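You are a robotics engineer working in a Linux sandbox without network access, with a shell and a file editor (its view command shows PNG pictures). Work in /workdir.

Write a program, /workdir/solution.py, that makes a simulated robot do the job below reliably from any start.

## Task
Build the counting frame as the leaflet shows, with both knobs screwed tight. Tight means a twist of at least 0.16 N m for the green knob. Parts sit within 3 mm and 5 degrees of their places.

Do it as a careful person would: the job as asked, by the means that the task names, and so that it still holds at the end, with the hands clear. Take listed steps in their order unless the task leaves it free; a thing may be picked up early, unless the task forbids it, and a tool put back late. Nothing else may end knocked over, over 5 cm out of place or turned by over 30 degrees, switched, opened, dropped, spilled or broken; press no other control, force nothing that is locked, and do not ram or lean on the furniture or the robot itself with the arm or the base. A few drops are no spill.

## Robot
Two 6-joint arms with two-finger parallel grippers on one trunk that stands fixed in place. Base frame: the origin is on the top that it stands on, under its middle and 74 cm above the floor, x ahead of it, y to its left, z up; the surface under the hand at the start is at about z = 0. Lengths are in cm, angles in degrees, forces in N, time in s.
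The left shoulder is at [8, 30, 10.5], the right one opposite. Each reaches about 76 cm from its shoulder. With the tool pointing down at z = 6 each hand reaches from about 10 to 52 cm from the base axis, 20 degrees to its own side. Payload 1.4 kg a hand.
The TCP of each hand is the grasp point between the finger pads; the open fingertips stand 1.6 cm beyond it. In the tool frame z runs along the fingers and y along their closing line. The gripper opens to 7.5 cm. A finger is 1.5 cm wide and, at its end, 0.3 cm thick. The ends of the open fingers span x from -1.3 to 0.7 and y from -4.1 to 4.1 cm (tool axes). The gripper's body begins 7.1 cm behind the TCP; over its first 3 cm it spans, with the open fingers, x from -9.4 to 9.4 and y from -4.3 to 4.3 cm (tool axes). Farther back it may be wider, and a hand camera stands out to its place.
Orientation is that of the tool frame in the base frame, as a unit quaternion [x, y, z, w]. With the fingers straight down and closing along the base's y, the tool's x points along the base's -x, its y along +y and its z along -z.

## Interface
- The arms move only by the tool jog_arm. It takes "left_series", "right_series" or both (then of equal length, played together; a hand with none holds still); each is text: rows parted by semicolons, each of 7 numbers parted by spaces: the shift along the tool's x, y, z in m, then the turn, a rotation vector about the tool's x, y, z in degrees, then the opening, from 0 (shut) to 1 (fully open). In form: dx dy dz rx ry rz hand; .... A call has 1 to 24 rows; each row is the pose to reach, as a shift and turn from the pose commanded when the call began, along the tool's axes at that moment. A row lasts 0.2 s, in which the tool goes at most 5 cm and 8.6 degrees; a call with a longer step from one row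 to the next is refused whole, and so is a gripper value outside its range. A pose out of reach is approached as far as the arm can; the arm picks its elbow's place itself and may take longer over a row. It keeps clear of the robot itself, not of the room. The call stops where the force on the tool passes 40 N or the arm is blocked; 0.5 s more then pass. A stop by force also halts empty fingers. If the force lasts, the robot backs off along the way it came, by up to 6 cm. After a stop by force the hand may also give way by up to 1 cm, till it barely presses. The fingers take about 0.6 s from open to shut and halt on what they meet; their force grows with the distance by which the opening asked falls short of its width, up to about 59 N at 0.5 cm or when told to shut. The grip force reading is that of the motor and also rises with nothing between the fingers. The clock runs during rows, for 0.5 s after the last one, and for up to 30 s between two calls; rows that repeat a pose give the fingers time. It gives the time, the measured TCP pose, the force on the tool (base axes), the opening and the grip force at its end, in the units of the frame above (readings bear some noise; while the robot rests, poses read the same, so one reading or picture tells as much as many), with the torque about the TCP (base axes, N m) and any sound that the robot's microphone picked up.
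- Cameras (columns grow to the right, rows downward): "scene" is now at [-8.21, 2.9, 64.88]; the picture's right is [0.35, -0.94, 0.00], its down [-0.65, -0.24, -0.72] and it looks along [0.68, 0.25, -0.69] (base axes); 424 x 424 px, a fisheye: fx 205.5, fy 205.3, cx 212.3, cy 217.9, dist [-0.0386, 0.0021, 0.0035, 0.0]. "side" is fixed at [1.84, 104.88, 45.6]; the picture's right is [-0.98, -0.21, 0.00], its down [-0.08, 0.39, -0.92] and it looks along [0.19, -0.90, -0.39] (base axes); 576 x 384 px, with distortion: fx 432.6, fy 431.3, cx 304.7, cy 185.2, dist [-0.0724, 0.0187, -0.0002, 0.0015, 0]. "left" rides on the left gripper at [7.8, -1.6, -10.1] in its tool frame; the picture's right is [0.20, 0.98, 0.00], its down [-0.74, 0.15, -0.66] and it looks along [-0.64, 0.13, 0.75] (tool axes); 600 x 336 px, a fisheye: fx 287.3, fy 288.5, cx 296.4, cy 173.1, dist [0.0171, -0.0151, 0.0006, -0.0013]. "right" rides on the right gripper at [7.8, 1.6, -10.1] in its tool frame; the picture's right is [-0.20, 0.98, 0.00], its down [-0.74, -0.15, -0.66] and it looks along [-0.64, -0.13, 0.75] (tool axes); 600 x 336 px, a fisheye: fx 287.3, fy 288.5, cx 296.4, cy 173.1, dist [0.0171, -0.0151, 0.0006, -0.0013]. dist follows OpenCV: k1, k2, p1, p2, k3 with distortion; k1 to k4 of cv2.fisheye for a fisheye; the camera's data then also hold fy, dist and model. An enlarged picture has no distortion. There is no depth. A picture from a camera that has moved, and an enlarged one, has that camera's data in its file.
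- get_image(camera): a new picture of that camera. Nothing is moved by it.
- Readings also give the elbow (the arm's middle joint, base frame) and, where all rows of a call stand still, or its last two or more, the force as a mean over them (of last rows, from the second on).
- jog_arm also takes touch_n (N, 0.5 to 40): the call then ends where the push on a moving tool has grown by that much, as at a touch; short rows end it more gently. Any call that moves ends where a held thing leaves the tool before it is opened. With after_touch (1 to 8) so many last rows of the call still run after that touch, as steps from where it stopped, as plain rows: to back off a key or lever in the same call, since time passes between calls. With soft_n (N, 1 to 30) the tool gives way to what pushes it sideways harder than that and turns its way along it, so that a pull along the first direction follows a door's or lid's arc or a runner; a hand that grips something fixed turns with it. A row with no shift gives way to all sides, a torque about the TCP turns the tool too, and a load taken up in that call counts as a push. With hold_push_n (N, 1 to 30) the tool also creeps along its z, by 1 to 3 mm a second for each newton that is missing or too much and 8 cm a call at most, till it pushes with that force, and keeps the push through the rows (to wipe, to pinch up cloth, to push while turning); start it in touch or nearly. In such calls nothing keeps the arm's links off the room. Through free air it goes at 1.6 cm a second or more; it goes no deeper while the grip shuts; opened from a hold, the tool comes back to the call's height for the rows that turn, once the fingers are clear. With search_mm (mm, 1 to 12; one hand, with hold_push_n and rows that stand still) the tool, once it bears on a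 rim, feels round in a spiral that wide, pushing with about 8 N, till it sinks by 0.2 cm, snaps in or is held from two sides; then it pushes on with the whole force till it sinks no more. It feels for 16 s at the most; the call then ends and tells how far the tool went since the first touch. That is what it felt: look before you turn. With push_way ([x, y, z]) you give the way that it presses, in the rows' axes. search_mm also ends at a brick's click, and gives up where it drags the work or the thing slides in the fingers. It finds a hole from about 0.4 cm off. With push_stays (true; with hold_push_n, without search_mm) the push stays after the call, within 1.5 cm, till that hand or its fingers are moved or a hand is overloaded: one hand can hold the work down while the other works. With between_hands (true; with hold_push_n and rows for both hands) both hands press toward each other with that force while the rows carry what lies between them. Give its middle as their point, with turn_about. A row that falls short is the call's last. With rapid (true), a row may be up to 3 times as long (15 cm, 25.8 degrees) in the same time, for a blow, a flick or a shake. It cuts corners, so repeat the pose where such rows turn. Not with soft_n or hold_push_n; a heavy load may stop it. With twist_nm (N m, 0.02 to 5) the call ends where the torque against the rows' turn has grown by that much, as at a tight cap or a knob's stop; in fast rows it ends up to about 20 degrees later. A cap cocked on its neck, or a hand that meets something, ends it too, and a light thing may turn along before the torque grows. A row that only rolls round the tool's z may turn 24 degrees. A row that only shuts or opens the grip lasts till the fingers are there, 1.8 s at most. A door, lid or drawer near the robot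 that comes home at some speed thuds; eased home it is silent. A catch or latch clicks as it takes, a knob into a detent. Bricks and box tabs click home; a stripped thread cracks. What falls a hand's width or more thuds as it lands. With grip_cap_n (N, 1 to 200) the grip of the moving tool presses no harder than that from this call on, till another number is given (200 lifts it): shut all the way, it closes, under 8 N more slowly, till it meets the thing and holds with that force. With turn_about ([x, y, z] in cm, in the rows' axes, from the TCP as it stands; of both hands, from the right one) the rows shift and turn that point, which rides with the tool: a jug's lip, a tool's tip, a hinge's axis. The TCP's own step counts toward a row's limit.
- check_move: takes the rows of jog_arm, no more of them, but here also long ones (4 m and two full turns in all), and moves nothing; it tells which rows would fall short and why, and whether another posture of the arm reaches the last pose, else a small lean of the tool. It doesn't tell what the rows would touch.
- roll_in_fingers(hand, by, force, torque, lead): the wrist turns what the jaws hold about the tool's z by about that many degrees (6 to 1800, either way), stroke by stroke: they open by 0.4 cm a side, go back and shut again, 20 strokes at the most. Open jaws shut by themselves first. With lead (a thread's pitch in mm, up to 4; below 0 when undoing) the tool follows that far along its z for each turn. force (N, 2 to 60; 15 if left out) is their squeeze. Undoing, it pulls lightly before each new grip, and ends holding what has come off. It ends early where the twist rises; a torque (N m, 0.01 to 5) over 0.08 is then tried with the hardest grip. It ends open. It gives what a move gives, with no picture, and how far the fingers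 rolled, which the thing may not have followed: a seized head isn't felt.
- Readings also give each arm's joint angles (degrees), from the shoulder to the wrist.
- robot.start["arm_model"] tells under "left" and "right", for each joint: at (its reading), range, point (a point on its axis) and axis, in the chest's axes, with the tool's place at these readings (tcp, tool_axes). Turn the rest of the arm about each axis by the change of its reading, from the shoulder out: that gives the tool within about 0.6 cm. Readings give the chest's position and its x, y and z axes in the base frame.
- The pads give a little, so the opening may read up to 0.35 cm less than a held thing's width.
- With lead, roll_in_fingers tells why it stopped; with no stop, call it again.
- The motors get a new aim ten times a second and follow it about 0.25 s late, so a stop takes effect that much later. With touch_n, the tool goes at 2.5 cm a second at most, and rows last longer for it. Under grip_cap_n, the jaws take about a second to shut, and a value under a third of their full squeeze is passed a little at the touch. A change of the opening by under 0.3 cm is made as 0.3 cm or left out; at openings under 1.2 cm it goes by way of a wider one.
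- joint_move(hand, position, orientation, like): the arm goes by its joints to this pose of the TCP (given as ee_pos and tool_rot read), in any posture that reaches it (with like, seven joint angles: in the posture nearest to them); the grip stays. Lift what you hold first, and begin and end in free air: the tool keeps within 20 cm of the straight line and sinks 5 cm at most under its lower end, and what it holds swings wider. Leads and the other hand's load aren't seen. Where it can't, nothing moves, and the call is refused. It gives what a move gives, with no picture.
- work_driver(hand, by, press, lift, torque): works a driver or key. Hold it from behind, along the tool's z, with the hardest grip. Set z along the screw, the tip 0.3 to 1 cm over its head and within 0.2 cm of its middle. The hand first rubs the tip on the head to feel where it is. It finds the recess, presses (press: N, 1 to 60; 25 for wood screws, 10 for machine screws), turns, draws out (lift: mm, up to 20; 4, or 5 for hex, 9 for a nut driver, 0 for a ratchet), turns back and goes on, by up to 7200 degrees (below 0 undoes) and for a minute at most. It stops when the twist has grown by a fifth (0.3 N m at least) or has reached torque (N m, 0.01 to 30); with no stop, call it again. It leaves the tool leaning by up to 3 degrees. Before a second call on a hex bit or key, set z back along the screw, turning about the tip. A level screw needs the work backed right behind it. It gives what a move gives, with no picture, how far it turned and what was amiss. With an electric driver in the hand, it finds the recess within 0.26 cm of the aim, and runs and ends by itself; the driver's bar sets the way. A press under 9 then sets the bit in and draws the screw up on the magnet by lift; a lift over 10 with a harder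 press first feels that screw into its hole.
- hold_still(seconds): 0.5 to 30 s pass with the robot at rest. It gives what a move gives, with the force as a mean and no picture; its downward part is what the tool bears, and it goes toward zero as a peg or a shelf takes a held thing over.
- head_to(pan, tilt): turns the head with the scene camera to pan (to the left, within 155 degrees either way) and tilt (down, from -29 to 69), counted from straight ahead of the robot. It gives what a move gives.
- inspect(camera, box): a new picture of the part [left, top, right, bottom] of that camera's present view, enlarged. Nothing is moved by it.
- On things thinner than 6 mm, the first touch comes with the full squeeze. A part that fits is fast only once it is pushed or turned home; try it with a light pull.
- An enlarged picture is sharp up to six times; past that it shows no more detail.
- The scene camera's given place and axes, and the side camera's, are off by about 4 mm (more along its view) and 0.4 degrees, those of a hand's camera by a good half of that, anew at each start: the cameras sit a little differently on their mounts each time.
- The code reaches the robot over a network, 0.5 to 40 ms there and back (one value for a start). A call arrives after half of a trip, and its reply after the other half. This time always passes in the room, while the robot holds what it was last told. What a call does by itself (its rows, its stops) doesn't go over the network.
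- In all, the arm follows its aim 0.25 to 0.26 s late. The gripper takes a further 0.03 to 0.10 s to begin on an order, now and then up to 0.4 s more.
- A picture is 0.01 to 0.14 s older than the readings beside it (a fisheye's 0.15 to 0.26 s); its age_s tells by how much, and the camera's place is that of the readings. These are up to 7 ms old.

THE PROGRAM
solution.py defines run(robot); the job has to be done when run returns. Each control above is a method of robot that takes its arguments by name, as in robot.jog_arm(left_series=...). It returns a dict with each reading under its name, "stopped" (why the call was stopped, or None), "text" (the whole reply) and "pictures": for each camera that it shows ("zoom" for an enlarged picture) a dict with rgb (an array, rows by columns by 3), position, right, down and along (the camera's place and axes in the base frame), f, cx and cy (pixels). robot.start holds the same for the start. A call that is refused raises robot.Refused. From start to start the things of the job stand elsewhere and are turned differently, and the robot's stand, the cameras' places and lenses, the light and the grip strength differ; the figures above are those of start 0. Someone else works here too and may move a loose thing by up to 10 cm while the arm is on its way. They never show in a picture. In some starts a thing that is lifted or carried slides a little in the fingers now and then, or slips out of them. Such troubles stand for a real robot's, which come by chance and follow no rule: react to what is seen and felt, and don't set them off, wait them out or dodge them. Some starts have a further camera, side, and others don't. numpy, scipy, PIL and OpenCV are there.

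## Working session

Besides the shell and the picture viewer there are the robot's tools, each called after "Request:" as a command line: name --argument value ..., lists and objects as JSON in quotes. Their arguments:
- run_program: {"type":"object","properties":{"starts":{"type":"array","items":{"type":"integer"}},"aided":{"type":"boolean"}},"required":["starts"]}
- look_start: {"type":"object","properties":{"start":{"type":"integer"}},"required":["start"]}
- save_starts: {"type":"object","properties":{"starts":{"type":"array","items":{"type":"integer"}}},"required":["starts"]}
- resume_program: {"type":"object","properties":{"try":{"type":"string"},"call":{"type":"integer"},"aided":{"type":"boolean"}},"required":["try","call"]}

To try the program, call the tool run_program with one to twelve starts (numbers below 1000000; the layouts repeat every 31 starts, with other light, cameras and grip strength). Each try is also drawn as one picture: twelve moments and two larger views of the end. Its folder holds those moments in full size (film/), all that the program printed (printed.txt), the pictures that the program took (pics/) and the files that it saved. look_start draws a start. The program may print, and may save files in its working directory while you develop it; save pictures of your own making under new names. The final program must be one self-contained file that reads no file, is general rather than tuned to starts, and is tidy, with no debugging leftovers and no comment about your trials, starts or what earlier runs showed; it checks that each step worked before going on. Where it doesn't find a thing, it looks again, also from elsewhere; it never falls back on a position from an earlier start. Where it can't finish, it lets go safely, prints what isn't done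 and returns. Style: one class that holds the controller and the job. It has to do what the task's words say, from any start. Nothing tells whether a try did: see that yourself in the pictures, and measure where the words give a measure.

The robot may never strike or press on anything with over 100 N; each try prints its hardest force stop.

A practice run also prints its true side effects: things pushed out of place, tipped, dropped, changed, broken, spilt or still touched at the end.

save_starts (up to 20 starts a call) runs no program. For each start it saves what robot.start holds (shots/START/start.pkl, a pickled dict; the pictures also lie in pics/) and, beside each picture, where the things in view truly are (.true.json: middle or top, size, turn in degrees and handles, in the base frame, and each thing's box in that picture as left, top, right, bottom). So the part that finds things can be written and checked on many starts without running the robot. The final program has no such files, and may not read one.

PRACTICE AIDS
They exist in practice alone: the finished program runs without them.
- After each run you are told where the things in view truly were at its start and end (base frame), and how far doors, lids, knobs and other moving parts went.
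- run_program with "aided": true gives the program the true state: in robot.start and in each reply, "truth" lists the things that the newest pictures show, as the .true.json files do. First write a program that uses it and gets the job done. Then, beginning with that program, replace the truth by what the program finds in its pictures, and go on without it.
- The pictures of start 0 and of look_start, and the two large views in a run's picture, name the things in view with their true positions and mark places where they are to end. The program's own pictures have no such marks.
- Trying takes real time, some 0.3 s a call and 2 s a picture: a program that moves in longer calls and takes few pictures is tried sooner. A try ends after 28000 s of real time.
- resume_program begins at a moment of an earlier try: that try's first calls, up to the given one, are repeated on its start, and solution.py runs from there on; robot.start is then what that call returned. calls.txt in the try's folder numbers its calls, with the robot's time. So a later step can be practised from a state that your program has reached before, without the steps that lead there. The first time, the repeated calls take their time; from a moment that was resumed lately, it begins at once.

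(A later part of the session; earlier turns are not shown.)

Request:
run_program --starts '[18,39,47,52,53,26,27,29,30,40,43,35]' --aided true

```text
start 18: the program ran to its end; ended at 1575 s after 890 calls; force stops 0; side effects: none; picture: runs/041_start18/film.png
truly, at the start (base frame, cm): counting frame base middle [23.1, 3.3, 9.3], turned 11.0 degrees; wooden rod middle [27.0, -9.5, 8.5], turned -67.0 degrees; wooden rod middle [28.8, -13.7, 8.5], turned -67.0 degrees; wooden rod middle [30.5, -17.8, 8.5], turned -67.0 degrees; red wooden bead middle [28.9, 45.7, 1.8], turned -98.0 degrees; red wooden bead middle [21.7, 40.2, 1.8], turned -98.0 degrees; yellow wooden bead middle [23.4, 52.9, 1.8], turned -98.0 degrees; yellow wooden bead middle [34.4, 38.5, 1.8], turned -98.0 degrees; yellow wooden bead middle [29.7, 52.1, 1.8], turned -98.0 degrees; blue wooden bead middle [22.5, 46.6, 1.8], turned -98.0 degrees; blue wooden bead middle [28.0, 39.4, 1.8], turned -98.0 degrees; blue wooden bead middle [36.1, 51.2, 1.8], turned -98.0 degrees; blue wooden bead middle [35.2, 44.9, 1.8], turned -98.0 degrees; top rail middle [42.2, 4.8, 0.9], turned 93.0 degrees; green knob middle [29.8, 26.9, 1.2], turned -77.0 degrees; green knob middle [26.1, 18.7, 1.2], turned -106.0 degrees
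truly, at the end (base frame, cm): counting frame base middle [23.0, 3.5, 9.3], turned 12.0 degrees; wooden rod middle [23.0, 3.5, 8.7], turned -86.0 degrees; wooden rod middle [18.1, 2.5, 8.7], turned -86.0 degrees; wooden rod middle [27.9, 4.6, 8.7], turned -67.0 degrees; red wooden bead middle [18.1, 2.4, 4.1], turned 142.0 degrees; red wooden bead middle [18.1, 2.4, 6.7], turned 110.0 degrees; yellow wooden bead middle [23.0, 3.5, 6.7], turned 108.0 degrees; yellow wooden bead middle [23.0, 3.5, 9.3], turned -170.0 degrees; yellow wooden bead middle [23.0, 3.5, 4.1], turned 155.0 degrees; blue wooden bead middle [27.9, 4.6, 11.9], turned 174.0 degrees; blue wooden bead middle [27.9, 4.5, 4.1], turned -173.0 degrees; blue wooden bead middle [27.9, 4.6, 9.3], turned -160.0 degrees; blue wooden bead middle [27.9, 4.6, 6.7], turned -157.0 degrees; top rail middle [23.1, 3.5, 16.7], turned 12.0 degrees; green knob middle [13.4, 1.5, 18.7], turned -154.0 degrees; green knob middle [32.6, 5.5, 18.7], turned -139.0 degrees
The counting frame is built. [tighten(9.8,) @736]
real time 2257 calls 890 t 1573.0 [tighten(9.8,) @736]

start 39: the program ran to its end; ended at 1617 s after 896 calls; force stops 0; side effects: none; picture: runs/041_start39/film.png
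truly, at the start (base frame, cm): counting frame base middle [22.0, -0.9, 9.3], turned 77.0 degrees; wooden rod middle [36.1, -16.7, 8.5], turned -90.0 degrees; wooden rod middle [36.1, -21.2, 8.5], turned -90.0 degrees; wooden rod middle [36.1, -25.7, 8.5], turned -90.0 degrees; red wooden bead middle [28.4, 31.8, 1.8], turned -100.0 degrees; red wooden bead middle [21.1, 26.5, 1.8], turned -100.0 degrees; yellow wooden bead middle [23.2, 39.1, 1.8], turned -100.0 degrees; yellow wooden bead middle [33.7, 24.4, 1.8], turned -100.0 degrees; yellow wooden bead middle [29.5, 38.1, 1.8], turned -100.0 degrees; blue wooden bead middle [22.1, 32.8, 1.8], turned -100.0 degrees; blue wooden bead middle [27.4, 25.5, 1.8], turned -100.0 degrees; blue wooden bead middle [35.8, 37.0, 1.8], turned -100.0 degrees; blue wooden bead middle [34.7, 30.7, 1.8], turned -100.0 degrees; top rail middle [40.6, 2.2, 0.9], turned -118.0 degrees; green knob middle [12.3, -20.0, 1.2], turned -53.0 degrees; green knob middle [43.7, -17.8, 1.2], turned 96.0 degrees
truly, at the end (base frame, cm): counting frame base middle [21.1, -0.3, 9.3], turned 60.0 degrees; wooden rod middle [23.6, 4.0, 8.7], turned -76.0 degrees; wooden rod middle [21.1, -0.3, 8.7], turned -61.0 degrees; wooden rod middle [18.6, -4.6, 8.7], turned -44.0 degrees; red wooden bead middle [18.6, -4.6, 4.1], turned 138.0 degrees; red wooden bead middle [18.6, -4.6, 6.7], turned -134.0 degrees; yellow wooden bead middle [21.1, -0.3, 9.3], turned 123.0 degrees; yellow wooden bead middle [21.1, -0.3, 6.7], turned -178.0 degrees; yellow wooden bead middle [21.1, -0.3, 4.1], turned 169.0 degrees; blue wooden bead middle [23.6, 4.0, 11.9], turned 123.0 degrees; blue wooden bead middle [23.6, 4.0, 9.3], turned 155.0 degrees; blue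 wooden bead middle [23.6, 4.0, 6.7], turned 155.0 degrees; blue wooden bead middle [23.7, 4.0, 4.1], turned 180.0 degrees; top rail middle [21.1, -0.3, 16.7], turned -120.0 degrees; green knob middle [26.1, 8.1, 18.7], turned 39.0 degrees; green knob middle [16.2, -8.8, 18.7], turned 124.0 degrees
The counting frame is built. [tighten(9.8,) @747]
real time 2299 calls 896 t 1614.7 [tighten(9.8,) @747]

start 47: the program ran to its end; ended at 1631 s after 929 calls; force stops 0; side effects: none; picture: runs/041_start47/film.png
truly, at the start (base frame, cm): counting frame base middle [28.1, -16.9, 9.3], turned -3.0 degrees; wooden rod middle [30.9, -39.0, 8.5], turned -89.0 degrees; wooden rod middle [31.0, -43.5, 8.5], turned -89.0 degrees; wooden rod middle [31.0, -47.9, 8.5], turned -89.0 degrees; red wooden bead middle [22.0, 6.2, 1.8], turned -81.0 degrees; red wooden bead middle [16.7, -1.1, 1.8], turned -81.0 degrees; yellow wooden bead middle [14.7, 11.5, 1.8], turned -81.0 degrees; yellow wooden bead middle [29.3, 0.9, 1.8], turned -81.0 degrees; yellow wooden bead middle [21.0, 12.5, 1.8], turned -81.0 degrees; blue wooden bead middle [15.7, 5.2, 1.8], turned -81.0 degrees; blue wooden bead middle [23.0, -0.1, 1.8], turned -81.0 degrees; blue wooden bead middle [27.3, 13.5, 1.8], turned -81.0 degrees; blue wooden bead middle [28.3, 7.2, 1.8], turned -81.0 degrees; top rail middle [40.8, -36.7, 0.9], turned -97.0 degrees; green knob middle [51.2, -40.6, 1.2], turned 12.0 degrees; green knob middle [15.8, -25.4, 1.2], turned 102.0 degrees
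truly, at the end (base frame, cm): counting frame base middle [29.3, -14.3, 9.3], turned -17.0 degrees; wooden rod middle [34.1, -15.8, 8.7], turned -76.0 degrees; wooden rod middle [29.3, -14.3, 8.7], turned -92.0 degrees; wooden rod middle [24.5, -12.9, 8.7], turned -91.0 degrees; red wooden bead middle [24.5, -12.8, 6.7], turned 173.0 degrees; red wooden bead middle [24.5, -12.9, 4.1], turned -149.0 degrees; yellow wooden bead middle [29.3, -14.3, 4.1], turned -141.0 degrees; yellow wooden bead middle [29.4, -14.3, 9.3], turned -95.0 degrees; yellow wooden bead middle [29.4, -14.3, 6.7], turned -141.0 degrees; blue wooden bead middle [34.0, -15.8, 4.1], turned -153.0 degrees; blue wooden bead middle [34.1, -15.7, 6.7], turned -141.0 degrees; blue wooden bead middle [34.1, -15.7, 11.9], turned -126.0 degrees; blue wooden bead middle [34.2, -15.8, 9.3], turned -125.0 degrees; top rail middle [29.3, -14.3, 16.7], turned -17.0 degrees; green knob middle [19.9, -11.5, 18.7], turned 16.0 degrees; green knob middle [38.7, -17.2, 18.7], turned 175.0 degrees
  [635] !! None ["left hand out of reach, approached as far as the arm can: row 1 (row 1: the arm can't take that pose from this posture; short by 0.0 cm and 3.0 degrees) [tighten(-9.8,) @580]
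  [642] !! None ["left hand out of reach, approached as far as the arm can: row 1 (row 1: the arm can't take that pose from this posture; short by 0.0 cm and 3.0 degrees) [tighten(-9.8,) @580]
Setback: the left hand does not get to [ 18.3 -16.2  19.2]. [tighten(-9.8,) @580]
  [836] !! None ["right hand out of reach, approached as far as the arm can: row 1 (row 1: the arm can't take that pose from this posture; short by 0.0 cm and 3.0 degrees [tighten(9.8,) @766]
  [861] !! None ["right hand out of reach, approached as far as the arm can: row 1 (row 1: the arm can't take that pose from this posture; short by 0.0 cm and 4.0 degrees [tighten(9.8,) @766]
  [868] !! None ["right hand out of reach, approached as far as the arm can: row 1 (row 1: the arm can't take that pose from this posture; short by 0.0 cm and 4.0 degrees [tighten(9.8,) @766]
The counting frame is built. [tighten(9.8,) @766]
real time 2269 calls 929 t 1628.0 [tighten(9.8,) @766]

start 52: the program ran to its end; ended at 1673 s after 943 calls; force stops 0; side effects: none; picture: runs/041_start52/film.png
truly, at the start (base frame, cm): counting frame base middle [24.5, 8.9, 9.3], turned 153.0 degrees; wooden rod middle [38.5, -9.8, 8.5], turned -109.0 degrees; wooden rod middle [37.0, -14.0, 8.5], turned -109.0 degrees; wooden rod middle [35.6, -18.3, 8.5], turned -109.0 degrees; red wooden bead middle [29.4, 44.1, 1.8], turned -75.0 degrees; red wooden bead middle [24.9, 36.2, 1.8], turned -75.0 degrees; yellow wooden bead middle [21.5, 48.6, 1.8], turned -75.0 degrees; yellow wooden bead middle [37.3, 39.6, 1.8], turned -75.0 degrees; yellow wooden bead middle [27.7, 50.3, 1.8], turned -75.0 degrees; blue wooden bead middle [23.2, 42.4, 1.8], turned -75.0 degrees; blue wooden bead middle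 [31.1, 37.9, 1.8], turned -75.0 degrees; blue wooden bead middle [33.9, 52.0, 1.8], turned -75.0 degrees; blue wooden bead middle [35.6, 45.8, 1.8], turned -75.0 degrees; top rail middle [41.7, 14.2, 0.9], turned 81.0 degrees; green knob middle [6.3, -10.0, 1.2], turned 65.0 degrees; green knob middle [47.4, -6.3, 1.2], turned 156.0 degrees
truly, at the end (base frame, cm): counting frame base middle [26.2, 10.2, 9.3], turned 143.0 degrees; wooden rod middle [30.2, 7.2, 8.7], turned -130.0 degrees; wooden rod middle [26.2, 10.2, 8.7], turned -117.0 degrees; wooden rod middle [22.3, 13.3, 8.7], turned -71.0 degrees; red wooden bead middle [30.2, 7.2, 4.1], turned -173.0 degrees; red wooden bead middle [30.3, 7.3, 6.7], turned 169.0 degrees; yellow wooden bead middle [26.2, 10.2, 9.3], turned 157.0 degrees; yellow wooden bead middle [26.2, 10.3, 6.7], turned -145.0 degrees; yellow wooden bead middle [26.2, 10.2, 4.1], turned -162.0 degrees; blue wooden bead middle [22.3, 13.2, 11.9], turned 156.0 degrees; blue wooden bead middle [22.3, 13.3, 4.1], turned -162.0 degrees; blue wooden bead middle [22.3, 13.2, 9.3], turned 170.0 degrees; blue wooden bead middle [22.2, 13.2, 6.7], turned -176.0 degrees; top rail middle [26.3, 10.2, 16.7], turned 143.0 degrees; green knob middle [18.4, 16.2, 18.7], turned 90.0 degrees; green knob middle [34.0, 4.3, 18.7], turned 143.0 degrees
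Setback: the right hand does not get to [18.6 16.2 19.4]. [tighten(9.8,) @729]
Setback: the right hand does not get to [18.6 16.2 19.4]. [tighten(9.8,) @770]
The counting frame is built. [tighten(9.8,) @792]
real time 2345 calls 943 t 1670.3 [tighten(9.8,) @792]

start 53: the program ran to its end; ended at 1485 s after 885 calls; force stops 0; side effects: none; picture: runs/041_start53/film.png
truly, at the start (base frame, cm): counting frame base middle [30.2, 13.4, 9.3], turned 175.0 degrees; wooden rod middle [42.9, -10.0, 8.5], turned -101.0 degrees; wooden rod middle [42.1, -14.5, 8.5], turned -101.0 degrees; wooden rod middle [41.2, -18.9, 8.5], turned -101.0 degrees; red wooden bead middle [37.3, 33.9, 1.8], turned -94.0 degrees; red wooden bead middle [30.4, 28.0, 1.8], turned -94.0 degrees; yellow wooden bead middle [31.3, 40.7, 1.8], turned -94.0 degrees; yellow wooden bead middle [43.2, 27.1, 1.8], turned -94.0 degrees; yellow wooden bead middle [37.7, 40.3, 1.8], turned -94.0 degrees; blue wooden bead middle [30.9, 34.4, 1.8], turned -94.0 degrees; blue wooden bead middle [36.8, 27.5, 1.8], turned -94.0 degrees; blue wooden bead middle [44.1, 39.8, 1.8], turned -94.0 degrees; blue wooden bead middle [43.6, 33.5, 1.8], turned -94.0 degrees; top rail middle [15.1, -7.2, 0.9], turned -103.0 degrees; green knob middle [33.7, -18.5, 1.2], turned 112.0 degrees; green knob middle [32.8, 4.1, 1.2], turned -57.0 degrees
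truly, at the end (base frame, cm): counting frame base middle [31.6, 16.1, 9.3], turned 157.0 degrees; wooden rod middle [36.3, 14.1, 8.7], turned -61.0 degrees; wooden rod middle [27.0, 18.0, 8.7], turned -79.0 degrees; wooden rod middle [31.7, 16.1, 8.7], turned -109.0 degrees; red wooden bead middle [36.3, 14.2, 6.7], turned -143.0 degrees; red wooden bead middle [36.3, 14.1, 4.1], turned -142.0 degrees; yellow wooden bead middle [31.7, 16.1, 9.3], turned -172.0 degrees; yellow wooden bead middle [31.7, 16.1, 6.7], turned -143.0 degrees; yellow wooden bead middle [31.7, 16.1, 4.1], turned -157.0 degrees; blue wooden bead middle [27.1, 18.0, 6.7], turned -156.0 degrees; blue wooden bead middle [27.1, 18.0, 4.1], turned -143.0 degrees; blue wooden bead middle [27.0, 18.0, 11.9], turned -157.0 degrees; blue wooden bead middle [27.1, 18.0, 9.3], turned -144.0 degrees; top rail middle [31.7, 16.0, 16.7], turned -23.0 degrees; green knob middle [40.7, 12.3, 18.7], turned 120.0 degrees; green knob middle [22.6, 19.8, 18.7], turned -103.0 degrees
NOTE tries 5 [fit_rod('rod', -5.0, 0.7) @37]
NOTE tries 2 [fit_rod('rod', 5.0, 0.7) @175]
  [727] !! None ["left hand out of reach, approached as far as the arm can: row 1 (row 1: the arm can't take that pose from this posture; short by 0.0 cm and 3.0 degrees) [tighten(9.8,) @716]
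The counting frame is built. [tighten(9.8,) @716]
real time 2235 calls 885 t 1482.0 [tighten(9.8,) @716]

start 26: the program ran to its end; ended at 1883 s after 1038 calls; force stops 0; side effects: none; picture: runs/041_start26/film.png
truly, at the start (base frame, cm): counting frame base middle [23.8, 10.8, 9.3], turned 133.0 degrees; wooden rod middle [37.8, -6.8, 8.5], turned -104.0 degrees; wooden rod middle [36.7, -11.2, 8.5], turned -104.0 degrees; wooden rod middle [35.6, -15.6, 8.5], turned -104.0 degrees; red wooden bead middle [26.3, 44.3, 1.8], turned -84.0 degrees; red wooden bead middle [20.7, 37.2, 1.8], turned -84.0 degrees; yellow wooden bead middle [19.3, 49.9, 1.8], turned -84.0 degrees; yellow wooden bead middle [33.4, 38.6, 1.8], turned -84.0 degrees; yellow wooden bead middle [25.6, 50.6, 1.8], turned -84.0 degrees; blue wooden bead middle [20.0, 43.6, 1.8], turned -84.0 degrees; blue wooden bead middle [27.0, 37.9, 1.8], turned -84.0 degrees; blue wooden bead middle [32.0, 51.3, 1.8], turned -84.0 degrees; blue wooden bead middle [32.7, 45.0, 1.8], turned -84.0 degrees; top rail middle [42.5, 14.9, 0.9], turned 112.0 degrees; green knob middle [36.1, -23.7, 1.2], turned -41.0 degrees; green knob middle [9.6, -15.7, 1.2], turned -108.0 degrees
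truly, at the end (base frame, cm): counting frame base middle [25.2, 11.4, 9.3], turned 127.0 degrees; wooden rod middle [22.2, 15.4, 8.7], turned -110.0 degrees; wooden rod middle [25.2, 11.4, 8.7], turned -96.0 degrees; wooden rod middle [28.2, 7.4, 8.7], turned -109.0 degrees; red wooden bead middle [28.2, 7.5, 4.1], turned -166.0 degrees; red wooden bead middle [28.2, 7.5, 6.7], turned 158.0 degrees; yellow wooden bead middle [25.2, 11.4, 6.7], turned 137.0 degrees; yellow wooden bead middle [25.2, 11.3, 9.3], turned -151.0 degrees; yellow wooden bead middle [25.2, 11.3, 4.1], turned -161.0 degrees; blue wooden bead middle [22.3, 15.3, 11.9], turned 152.0 degrees; blue wooden bead middle [22.2, 15.3, 9.3], turned -180.0 degrees; blue wooden bead middle [22.2, 15.3, 6.7], turned -179.0 degrees; blue wooden bead middle [22.2, 15.4, 4.1], turned -159.0 degrees; top rail middle [25.2, 11.4, 16.7], turned 127.0 degrees; green knob middle [19.3, 19.2, 18.7], turned 16.0 degrees; green knob middle [31.1, 3.6, 18.7], turned -42.0 degrees
Setback: the right hand does not get to [19.7 19.4 19.3]. [tighten(9.8,) @745]
Setback: the right hand does not get to [19.5 19.3 19.3]. [tighten(9.8,) @819]
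The counting frame is built. [tighten(9.8,) @874]
real time 2440 calls 1038 t 1880.0 [tighten(9.8,) @874]

start 27: the program ran to its end; ended at 1621 s after 912 calls; force stops 0; side effects: none; picture: runs/041_start27/film.png
truly, at the start (base frame, cm): counting frame base middle [17.6, -9.4, 9.3], turned 9.0 degrees; wooden rod middle [37.7, -42.0, 8.5], turned -102.0 degrees; wooden rod middle [36.8, -46.4, 8.5], turned -102.0 degrees; wooden rod middle [35.8, -50.8, 8.5], turned -102.0 degrees; red wooden bead middle [27.7, 15.2, 1.8], turned -92.0 degrees; red wooden bead middle [21.0, 9.1, 1.8], turned -92.0 degrees; yellow wooden bead middle [21.6, 21.9, 1.8], turned -92.0 degrees; yellow wooden bead middle [33.8, 8.6, 1.8], turned -92.0 degrees; yellow wooden bead middle [28.0, 21.6, 1.8], turned -92.0 degrees; blue wooden bead middle [21.3, 15.5, 1.8], turned -92.0 degrees; blue wooden bead middle [27.4, 8.8, 1.8], turned -92.0 degrees; blue wooden bead middle [34.4, 21.4, 1.8], turned -92.0 degrees; blue wooden bead middle [34.1, 15.0, 1.8], turned -92.0 degrees; top rail middle [38.5, -19.5, 0.9], turned 102.0 degrees; green knob middle [15.5, -41.9, 1.2], turned -68.0 degrees; green knob middle [12.0, -49.3, 1.2], turned 89.0 degrees
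truly, at the end (base frame, cm): counting frame base middle [17.1, -9.2, 9.3], turned 11.0 degrees; wooden rod middle [17.1, -9.2, 8.7], turned -30.0 degrees; wooden rod middle [22.0, -8.2, 8.7], turned -48.0 degrees; wooden rod middle [12.2, -10.2, 8.7], turned 22.0 degrees; red wooden bead middle [12.2, -10.2, 6.7], turned -105.0 degrees; red wooden bead middle [12.2, -10.2, 4.1], turned -121.0 degrees; yellow wooden bead middle [17.1, -9.3, 9.3], turned -99.0 degrees; yellow wooden bead middle [17.1, -9.2, 4.1], turned -75.0 degrees; yellow wooden bead middle [17.1, -9.2, 6.7], turned -165.0 degrees; blue wooden bead middle [22.0, -8.3, 6.7], turned -109.0 degrees; blue wooden bead middle [22.0, -8.2, 4.1], turned -102.0 degrees; blue wooden bead middle [21.9, -8.2, 11.9], turned -126.0 degrees; blue wooden bead middle [22.0, -8.3, 9.3], turned -109.0 degrees; top rail middle [17.1, -9.3, 16.7], turned 11.0 degrees; green knob middle [26.7, -7.3, 18.7], turned 133.0 degrees; green knob middle [7.5, -11.2, 18.7], turned -72.0 degrees
  [492] !! stopped in row 1 (right hand): the held thing left the tool; the commanded pose is now the measured one ['stopped in row 1 (right hand): the held thing left th [fit_rail('rail', 0.0, 15.8) @478]
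Setback: the rail has slipped out of the right hand. [fit_rail('rail', 0.0, 15.8) @478]
The counting frame is built. [tighten(9.8,) @773]
real time 2202 calls 912 t 1618.8 [tighten(9.8,) @773]

start 29: the program ran to its end; ended at 1518 s after 842 calls; force stops 0; side effects: none; picture: runs/041_start29/film.png
truly, at the start (base frame, cm): counting frame base middle [19.5, 8.8, 9.3], turned -112.0 degrees; wooden rod middle [44.3, -7.9, 8.5], turned -112.0 degrees; wooden rod middle [42.6, -12.1, 8.5], turned -112.0 degrees; wooden rod middle [40.9, -16.3, 8.5], turned -112.0 degrees; red wooden bead middle [32.8, 45.8, 1.8], turned -71.0 degrees; red wooden bead middle [28.7, 37.7, 1.8], turned -71.0 degrees; yellow wooden bead middle [24.7, 49.8, 1.8], turned -71.0 degrees; yellow wooden bead middle [40.9, 41.8, 1.8], turned -71.0 degrees; yellow wooden bead middle [30.7, 51.9, 1.8], turned -71.0 degrees; blue wooden bead middle [26.7, 43.8, 1.8], turned -71.0 degrees; blue wooden bead middle [34.8, 39.7, 1.8], turned -71.0 degrees; blue wooden bead middle [36.8, 53.9, 1.8], turned -71.0 degrees; blue wooden bead middle [38.8, 47.8, 1.8], turned -71.0 degrees; top rail middle [40.2, 19.9, 0.9], turned 48.0 degrees; green knob middle [50.1, -24.6, 1.2], turned 96.0 degrees; green knob middle [18.0, -19.2, 1.2], turned -30.0 degrees
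truly, at the end (base frame, cm): counting frame base middle [19.4, 9.0, 9.3], turned -113.0 degrees; wooden rod middle [21.4, 13.6, 8.7], turned -106.0 degrees; wooden rod middle [17.5, 4.4, 8.7], turned -81.0 degrees; wooden rod middle [19.4, 9.0, 8.7], turned -105.0 degrees; red wooden bead middle [21.4, 13.5, 6.7], turned 168.0 degrees; red wooden bead middle [21.4, 13.5, 4.1], turned 178.0 degrees; yellow wooden bead middle [19.4, 9.0, 6.7], turned 177.0 degrees; yellow wooden bead middle [19.4, 9.0, 9.3], turned -147.0 degrees; yellow wooden bead middle [19.4, 9.0, 4.1], turned -169.0 degrees; blue wooden bead middle [17.4, 4.4, 6.7], turned 169.0 degrees; blue wooden bead middle [17.5, 4.4, 4.1], turned -155.0 degrees; blue wooden bead middle [17.4, 4.5, 11.9], turned 165.0 degrees; blue wooden bead middle [17.5, 4.4, 9.3], turned 169.0 degrees; top rail middle [19.5, 8.9, 16.7], turned 67.0 degrees; green knob middle [15.5, 0.0, 18.7], turned 168.0 degrees; green knob middle [23.3, 18.0, 18.7], turned 3.0 degrees
The counting frame is built. [tighten(9.8,) @704]
real time 2189 calls 842 t 1514.8 [tighten(9.8,) @704]

start 30: the program ran to its end; ended at 1536 s after 858 calls; force stops 0; side effects: none; picture: runs/041_start30/film.png
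truly, at the start (base frame, cm): counting frame base middle [29.2, -3.1, 9.3], turned 81.0 degrees; wooden rod middle [43.1, -15.6, 8.5], turned -72.0 degrees; wooden rod middle [44.1, -20.0, 8.5], turned -71.0 degrees; wooden rod middle [45.3, -23.8, 8.5], turned -82.0 degrees; red wooden bead middle [34.3, 30.5, 1.8], turned -112.0 degrees; red wooden bead middle [26.0, 26.9, 1.8], turned -112.0 degrees; yellow wooden bead middle [30.7, 38.8, 1.8], turned -112.0 degrees; yellow wooden bead middle [37.8, 22.1, 1.8], turned -112.0 degrees; yellow wooden bead middle [36.7, 36.4, 1.8], turned -112.0 degrees; blue wooden bead middle [28.4, 32.9, 1.8], turned -112.0 degrees; blue wooden bead middle [31.9, 24.5, 1.8], turned -112.0 degrees; blue wooden bead middle [42.6, 34.0, 1.8], turned -112.0 degrees; blue wooden bead middle [40.2, 28.1, 1.8], turned -112.0 degrees; top rail middle [10.9, -0.4, 0.9], turned 91.0 degrees; green knob middle [21.9, -21.1, 1.2], turned 16.0 degrees; green knob middle [43.6, -4.7, 1.2], turned 57.0 degrees
truly, at the end (base frame, cm): counting frame base middle [29.3, -3.0, 9.3], turned 81.0 degrees; wooden rod middle [30.1, 1.9, 8.7], turned -21.0 degrees; wooden rod middle [29.3, -3.0, 8.7], turned -20.0 degrees; wooden rod middle [28.5, -7.9, 8.7], turned -46.0 degrees; red wooden bead middle [28.5, -7.8, 4.1], turned -146.0 degrees; red wooden bead middle [28.5, -7.8, 6.7], turned 157.0 degrees; yellow wooden bead middle [29.3, -3.1, 6.7], turned 110.0 degrees; yellow wooden bead middle [29.2, -3.0, 9.3], turned -157.0 degrees; yellow wooden bead middle [29.4, -3.0, 4.1], turned -171.0 degrees; blue wooden bead middle [30.0, 2.0, 6.7], turned 156.0 degrees; blue wooden bead middle [30.1, 2.0, 4.1], turned -171.0 degrees; blue wooden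 bead middle [30.0, 1.9, 11.9], turned 175.0 degrees; blue wooden bead middle [30.1, 1.9, 9.3], turned -169.0 degrees; top rail middle [29.3, -3.0, 16.7], turned 81.0 degrees; green knob middle [30.9, 6.7, 18.7], turned 46.0 degrees; green knob middle [27.7, -12.7, 18.7], turned 53.0 degrees
Setback: no clear way for the left hand. [start_knob('knob', 9.8, 19.3) @559]
The counting frame is built. [tighten(9.8,) @726]
real time 2153 calls 858 t 1532.4 [tighten(9.8,) @726]

start 40: the program ran to its end; ended at 1502 s after 873 calls; force stops 0; side effects: none; picture: runs/041_start40/film.png
truly, at the start (base frame, cm): counting frame base middle [21.9, -2.6, 9.3], turned 138.0 degrees; wooden rod middle [35.1, -27.9, 8.5], turned -87.0 degrees; wooden rod middle [35.3, -32.4, 8.5], turned -87.0 degrees; wooden rod middle [35.5, -36.9, 8.5], turned -87.0 degrees; red wooden bead middle [27.5, 26.7, 1.8], turned -109.0 degrees; red wooden bead middle [19.4, 22.8, 1.8], turned -109.0 degrees; yellow wooden bead middle [23.5, 34.9, 1.8], turned -109.0 degrees; yellow wooden bead middle [31.5, 18.6, 1.8], turned -109.0 degrees; yellow wooden bead middle [29.6, 32.8, 1.8], turned -109.0 degrees; blue wooden bead middle [21.4, 28.8, 1.8], turned -109.0 degrees; blue wooden bead middle [25.4, 20.7, 1.8], turned -109.0 degrees; blue wooden bead middle [35.6, 30.7, 1.8], turned -109.0 degrees; blue wooden bead middle [33.5, 24.7, 1.8], turned -109.0 degrees; top rail middle [41.8, -8.6, 0.9], turned 102.0 degrees; green knob middle [26.2, -26.0, 1.2], turned 131.0 degrees; green knob middle [26.0, -31.8, 1.2], turned -166.0 degrees
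truly, at the end (base frame, cm): counting frame base middle [21.8, -3.2, 9.3], turned 136.0 degrees; wooden rod middle [25.4, -6.6, 8.7], turned -42.0 degrees; wooden rod middle [21.8, -3.2, 8.7], turned -27.0 degrees; wooden rod middle [18.2, 0.3, 8.7], turned -11.0 degrees; red wooden bead middle [25.3, -6.6, 6.7], turned 161.0 degrees; red wooden bead middle [25.4, -6.6, 4.1], turned -138.0 degrees; yellow wooden bead middle [21.9, -3.2, 9.3], turned 145.0 degrees; yellow wooden bead middle [21.8, -3.2, 6.7], turned -156.0 degrees; yellow wooden bead middle [21.9, -3.2, 4.1], turned 175.0 degrees; blue wooden bead middle [18.3, 0.3, 11.9], turned 156.0 degrees; blue wooden bead middle [18.3, 0.2, 4.1], turned -171.0 degrees; blue wooden bead middle [18.3, 0.3, 9.3], turned -170.0 degrees; blue wooden bead middle [18.2, 0.3, 6.7], turned -170.0 degrees; top rail middle [21.8, -3.2, 16.7], turned 136.0 degrees; green knob middle [28.9, -10.0, 18.7], turned -156.0 degrees; green knob middle [14.8, 3.6, 18.7], turned -119.0 degrees
The counting frame is built. [tighten(9.8,) @712]
real time 2215 calls 873 t 1499.9 [tighten(9.8,) @712]

start 43: the program ran to its end; ended at 1882 s after 1044 calls; force stops 0; side effects: none; picture: runs/041_start43/film.png
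truly, at the start (base frame, cm): counting frame base middle [20.5, 13.1, 9.3], turned -43.0 degrees; wooden rod middle [25.0, -14.0, 8.5], turned -61.0 degrees; wooden rod middle [27.2, -17.9, 8.5], turned -61.0 degrees; wooden rod middle [29.4, -21.8, 8.5], turned -61.0 degrees; red wooden bead middle [26.4, 41.0, 1.8], turned -83.0 degrees; red wooden bead middle [20.8, 33.9, 1.8], turned -83.0 degrees; yellow wooden bead middle [19.3, 46.6, 1.8], turned -83.0 degrees; yellow wooden bead middle [33.5, 35.4, 1.8], turned -83.0 degrees; yellow wooden bead middle [25.6, 47.3, 1.8], turned -83.0 degrees; blue wooden bead middle [20.0, 40.2, 1.8], turned -83.0 degrees; blue wooden bead middle [27.1, 34.6, 1.8], turned -83.0 degrees; blue wooden bead middle [32.0, 48.1, 1.8], turned -83.0 degrees; blue wooden bead middle [32.7, 41.7, 1.8], turned -83.0 degrees; top rail middle [40.3, 15.0, 0.9], turned -82.0 degrees; green knob middle [18.4, -2.6, 1.2], turned -173.0 degrees; green knob middle [17.5, -13.2, 1.2], turned 173.0 degrees
truly, at the end (base frame, cm): counting frame base middle [26.5, 14.4, 9.3], turned -74.0 degrees; wooden rod middle [27.8, 9.6, 8.7], turned -89.0 degrees; wooden rod middle [25.1, 19.2, 8.7], turned -46.0 degrees; wooden rod middle [26.5, 14.4, 8.7], turned -45.0 degrees; red wooden bead middle [25.1, 19.2, 4.1], turned 155.0 degrees; red wooden bead middle [25.2, 19.2, 6.7], turned 126.0 degrees; yellow wooden bead middle [26.4, 14.4, 9.3], turned 127.0 degrees; yellow wooden bead middle [26.5, 14.4, 4.1], turned -175.0 degrees; yellow wooden bead middle [26.5, 14.4, 6.7], turned 172.0 degrees; blue wooden bead middle [27.8, 9.6, 11.9], turned 126.0 degrees; blue wooden bead middle [27.9, 9.6, 4.1], turned 173.0 degrees; blue wooden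 bead middle [27.8, 9.7, 9.3], turned 161.0 degrees; blue wooden bead middle [27.9, 9.6, 6.7], turned 172.0 degrees; top rail middle [26.5, 14.5, 16.7], turned -74.0 degrees; green knob middle [23.8, 23.8, 18.7], turned 124.0 degrees; green knob middle [29.2, 5.0, 18.7], turned 174.0 degrees
NOTE tries 2 [fit_rod('rod', -5.0, 0.7) @37]
NOTE tries 2 [fit_rod('rod', 0.0, 0.7) @105]
Setback: the right hand does not get to [13.3 19.8 19.2]. [tighten(-9.8,) @660]
The counting frame is built. [tighten(9.8,) @892]
real time 2420 calls 1044 t 1879.2 [tighten(9.8,) @892]

start 35: the program ran to its end; ended at 1376 s after 845 calls; force stops 0; side effects: none; picture: runs/041_start35/film.png
truly, at the start (base frame, cm): counting frame base middle [22.4, 23.7, 9.3], turned -68.0 degrees; wooden rod middle [27.9, -3.4, 8.5], turned -91.0 degrees; wooden rod middle [27.8, -7.9, 8.5], turned -91.0 degrees; wooden rod middle [27.8, -12.4, 8.5], turned -91.0 degrees; red wooden bead middle [35.0, 53.8, 1.8], turned -112.0 degrees; red wooden bead middle [26.6, 50.3, 1.8], turned -112.0 degrees; yellow wooden bead middle [31.5, 62.2, 1.8], turned -112.0 degrees; yellow wooden bead middle [38.4, 45.5, 1.8], turned -112.0 degrees; yellow wooden bead middle [37.4, 59.7, 1.8], turned -112.0 degrees; blue wooden bead middle [29.0, 56.3, 1.8], turned -112.0 degrees; blue wooden bead middle [32.5, 47.9, 1.8], turned -112.0 degrees; blue wooden bead middle [43.3, 57.3, 1.8], turned -112.0 degrees; blue wooden bead middle [40.9, 51.4, 1.8], turned -112.0 degrees; top rail middle [37.2, 24.8, 0.9], turned -89.0 degrees; green knob middle [47.0, -4.5, 1.2], turned -169.0 degrees; green knob middle [18.0, 6.2, 1.2], turned -38.0 degrees
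truly, at the end (base frame, cm): counting frame base middle [21.5, 23.7, 9.3], turned -73.0 degrees; wooden rod middle [21.4, 23.7, 8.7], turned 3.0 degrees; wooden rod middle [22.9, 18.9, 8.7], turned -87.0 degrees; wooden rod middle [20.0, 28.5, 8.7], turned 4.0 degrees; red wooden bead middle [19.9, 28.5, 6.7], turned -133.0 degrees; red wooden bead middle [20.0, 28.5, 4.1], turned -133.0 degrees; yellow wooden bead middle [21.4, 23.7, 9.3], turned 167.0 degrees; yellow wooden bead middle [21.5, 23.7, 4.1], turned -163.0 degrees; yellow wooden bead middle [21.5, 23.7, 6.7], turned -163.0 degrees; blue wooden bead middle [23.0, 19.0, 6.7], turned 168.0 degrees; blue wooden bead middle [22.9, 19.0, 4.1], turned -179.0 degrees; blue wooden bead middle [23.0, 19.0, 11.9], turned -178.0 degrees; blue wooden bead middle [22.9, 18.9, 9.3], turned 157.0 degrees; top rail middle [21.5, 23.7, 16.7], turned -73.0 degrees; green knob middle [18.6, 33.1, 18.9], turned -130.0 degrees; green knob middle [24.4, 14.3, 19.3], turned -63.0 degrees
NOTE tries 3 [fit_rail('rail', 0.0, 15.8) @474]
Setback: the left hand has no room to turn the knob 2. [tighten(-9.8,) @632]
Setback: no hand can turn the knob 2. [tighten(-9.8,) @813]
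Setback: no hand can turn the knob 2. [tighten(-9.8,) @821]
Setback: no hand can turn the knob 2. [tighten(-9.8,) @829]
Setback: no hand can turn the knob 2. [tighten(-9.8,) @837]
Setback: no hand can turn the knob 2. [tighten(-9.8,) @845]
Not done: tightening a knob, tightening a knob. [tighten(-9.8,) @845]
real time 1904 calls 845 t 1356.1 [tighten(-9.8,) @845]
```

```bash
cd /workdir; sed -n '/== tighten(-9.8/,/Setback/p' runs/041_start35/log.txt | grep -v "confirm\|see " | cut -c1-220 | awk 'NR<14 || NR%3==0' | tail -50; grep -n "APPROACH\|==" runs/041_start35/log.txt | tail -12
```

```text
== tighten(-9.8,) real 1440: call 632 t=1054.0
APPROACH left knob 2 [23.11 33.51 20.08] tilt 35
  [633] travel left [-0.27  0.27  0.27] rot [ 0.6 -0.5  0.3] [-12. -43. 105.  79.  90.  -6.] 1.2
  [636] glide [0.06 0.15 0.06] rot [0.1 0.7 0. ] F [-0.8, 2.0, 3.4]
  [638] glide [-0.12  0.13  0.38] rot [ 0.4 -0.7  0.4] F [0.1, 0.4, 2.9]
  [640] settle x2 0.21 -> 0.12
  [640] at knob 2: true [23.8, 33.2, 19.3] yaw -155.0 tilt 0 | est-true [ 0.15  0.3  -0.01] lean 0.0
  [645] swing 6 0 None [ 41. -31.] M [0.36, -0.09, 0.13] F [0.8, -5.9, -0.4] z 19.28 true [23.6, 33.1, 19.3] yaw 129.0 tilt 0 | est-true [ 0.21  0.46 -0.02] lean 0.0 true [24.7, 23.4, 9.3] yaw -83.0 tilt 0 
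  [651] settle x1 0.30 -> 0.10
  [653] swing 6 0 None [ 41. -31.] M [0.18, -0.23, 0.12] F [1.2, -3.7, 0.0] z 19.25 true [23.4, 33.2, 19.2] yaw 50.0 tilt 0 | est-true [0.17 0.44 0.05] lean 0.0 true [24.3, 23.5, 9.3] yaw -85.0 tilt 0 
  [660] swing 6 0 None [ 42. -30.] M [0.22, -0.25, 0.12] F [0.4, -4.0, 0.1] z 19.23 true [23.2, 33.4, 19.2] yaw -28.0 tilt 0 | est-true [0.18 0.31 0.03] lean 0.0 true [23.9, 23.6, 9.3] yaw -86.0 tilt 0 
  [667] swing 6 0 None [ 42. -30.] M [0.39, -0.16, 0.09] F [0.6, -4.6, 0.3] z 19.20 true [22.9, 33.3, 19.2] yaw -106.0 tilt 0 | est-true [0.26 0.44 0.  ] lean 0.0 true [23.7, 23.6, 9.3] yaw -85.0 tilt 0 
  [674] swing 6 0 None [ 42. -24.] M [0.33, -0.33, 0.02] F [1.4, -4.1, 0.2] z 19.17 true [22.6, 33.2, 19.2] yaw -180.0 tilt 0 | est-true [ 0.32  0.52 -0.03] lean 0.0 true [23.5, 23.5, 9.3] yaw -84.0 tilt 0 
  [682] swing 6 0 None [ 42. -24.] M [0.37, -0.06, 0.11] F [2.2, -4.8, 0.2] z 19.16 true [22.4, 33.4, 19.2] yaw 109.0 tilt 0 | est-true [ 0.13  0.29 -0.04] lean 0.0 true [23.4, 23.6, 9.3] yaw -84.0 tilt 0 
  [702] settle x1 0.38 -> 0.06
  [711] swing 6 0 None [ 38. -16.] M [0.11, -0.12, 0.06] F [2.7, -3.4, 0.3] z 19.09 true [21.6, 33.5, 19.1] yaw -154.0 tilt 0 | est-true [ 0.21  0.39 -0.01] lean 0.0 true [23.1, 23.8, 9.3] yaw -81.0 tilt 0 
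  [729] settle x1 0.48 -> 0.15
  [738] swing 6 0 None [ 32. -16.] M [0.31, -0.06, 0.09] F [0.5, -3.4, 1.8] z 19.02 true [20.8, 33.5, 19.0] yaw -36.0 tilt 0 | est-true [0.23 0.37 0.02] lean 0.0 true [22.6, 23.9, 9.3] yaw -80.0 tilt 0 
  [756] swing 6 0 None [ 32. -16.] M [0.13, -0.02, 0.14] F [2.0, -4.6, 0.2] z 19.00 true [20.5, 33.4, 19.0] yaw 156.0 tilt 0 | est-true [0.27 0.38 0.  ] lean 0.0 true [22.4, 23.8, 9.3] yaw -79.0 tilt 0 
  [773] settle x1 0.39 -> 0.15
  [782] swing 6 0 None [33. -9.] M [0.37, -0.09, 0.1] F [3.1, -4.8, 0.5] z 18.97 true [19.2, 33.2, 18.9] yaw -49.0 tilt 0 | est-true [0.59 0.51 0.07] lean 0.0 true [21.7, 23.7, 9.3] yaw -75.0 tilt 0 
  [795] settle x1 0.59 -> 0.07
Setback: the left hand has no room to turn the knob 2.
== tighten(-9.8,) real 1869: call 821 t=1356.1
Setback: no hand can turn the knob 2.
== tighten(-9.8,) real 1903: call 845 t=1356.1
485:APPROACH right rail [37.41 19.45  1.79] tilt 43
538:== start_knob('knob', -9.8, 19.3) real 1298: call 569 t=929.9
539:APPROACH left knob 2 [46.73 -3.63  2.09] tilt 27
565:== start_knob('knob', 9.8, 19.3) real 1374: call 604 t=1004.2
566:APPROACH left knob 1 [17.72  6.99  2.16] tilt 20
592:== tighten(-9.8,) real 1440: call 632 t=1054.0
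593:APPROACH left knob 2 [23.11 33.51 20.08] tilt 35
697:== tighten(-9.8,) real 1859: call 813 t=1356.1
724:== tighten(-9.8,) real 1869: call 821 t=1356.1
751:== tighten(-9.8,) real 1880: call 829 t=1356.1
778:== tighten(-9.8,) real 1892: call 837 t=1356.1
805:== tighten(-9.8,) real 1903: call 845 t=1356.1
```

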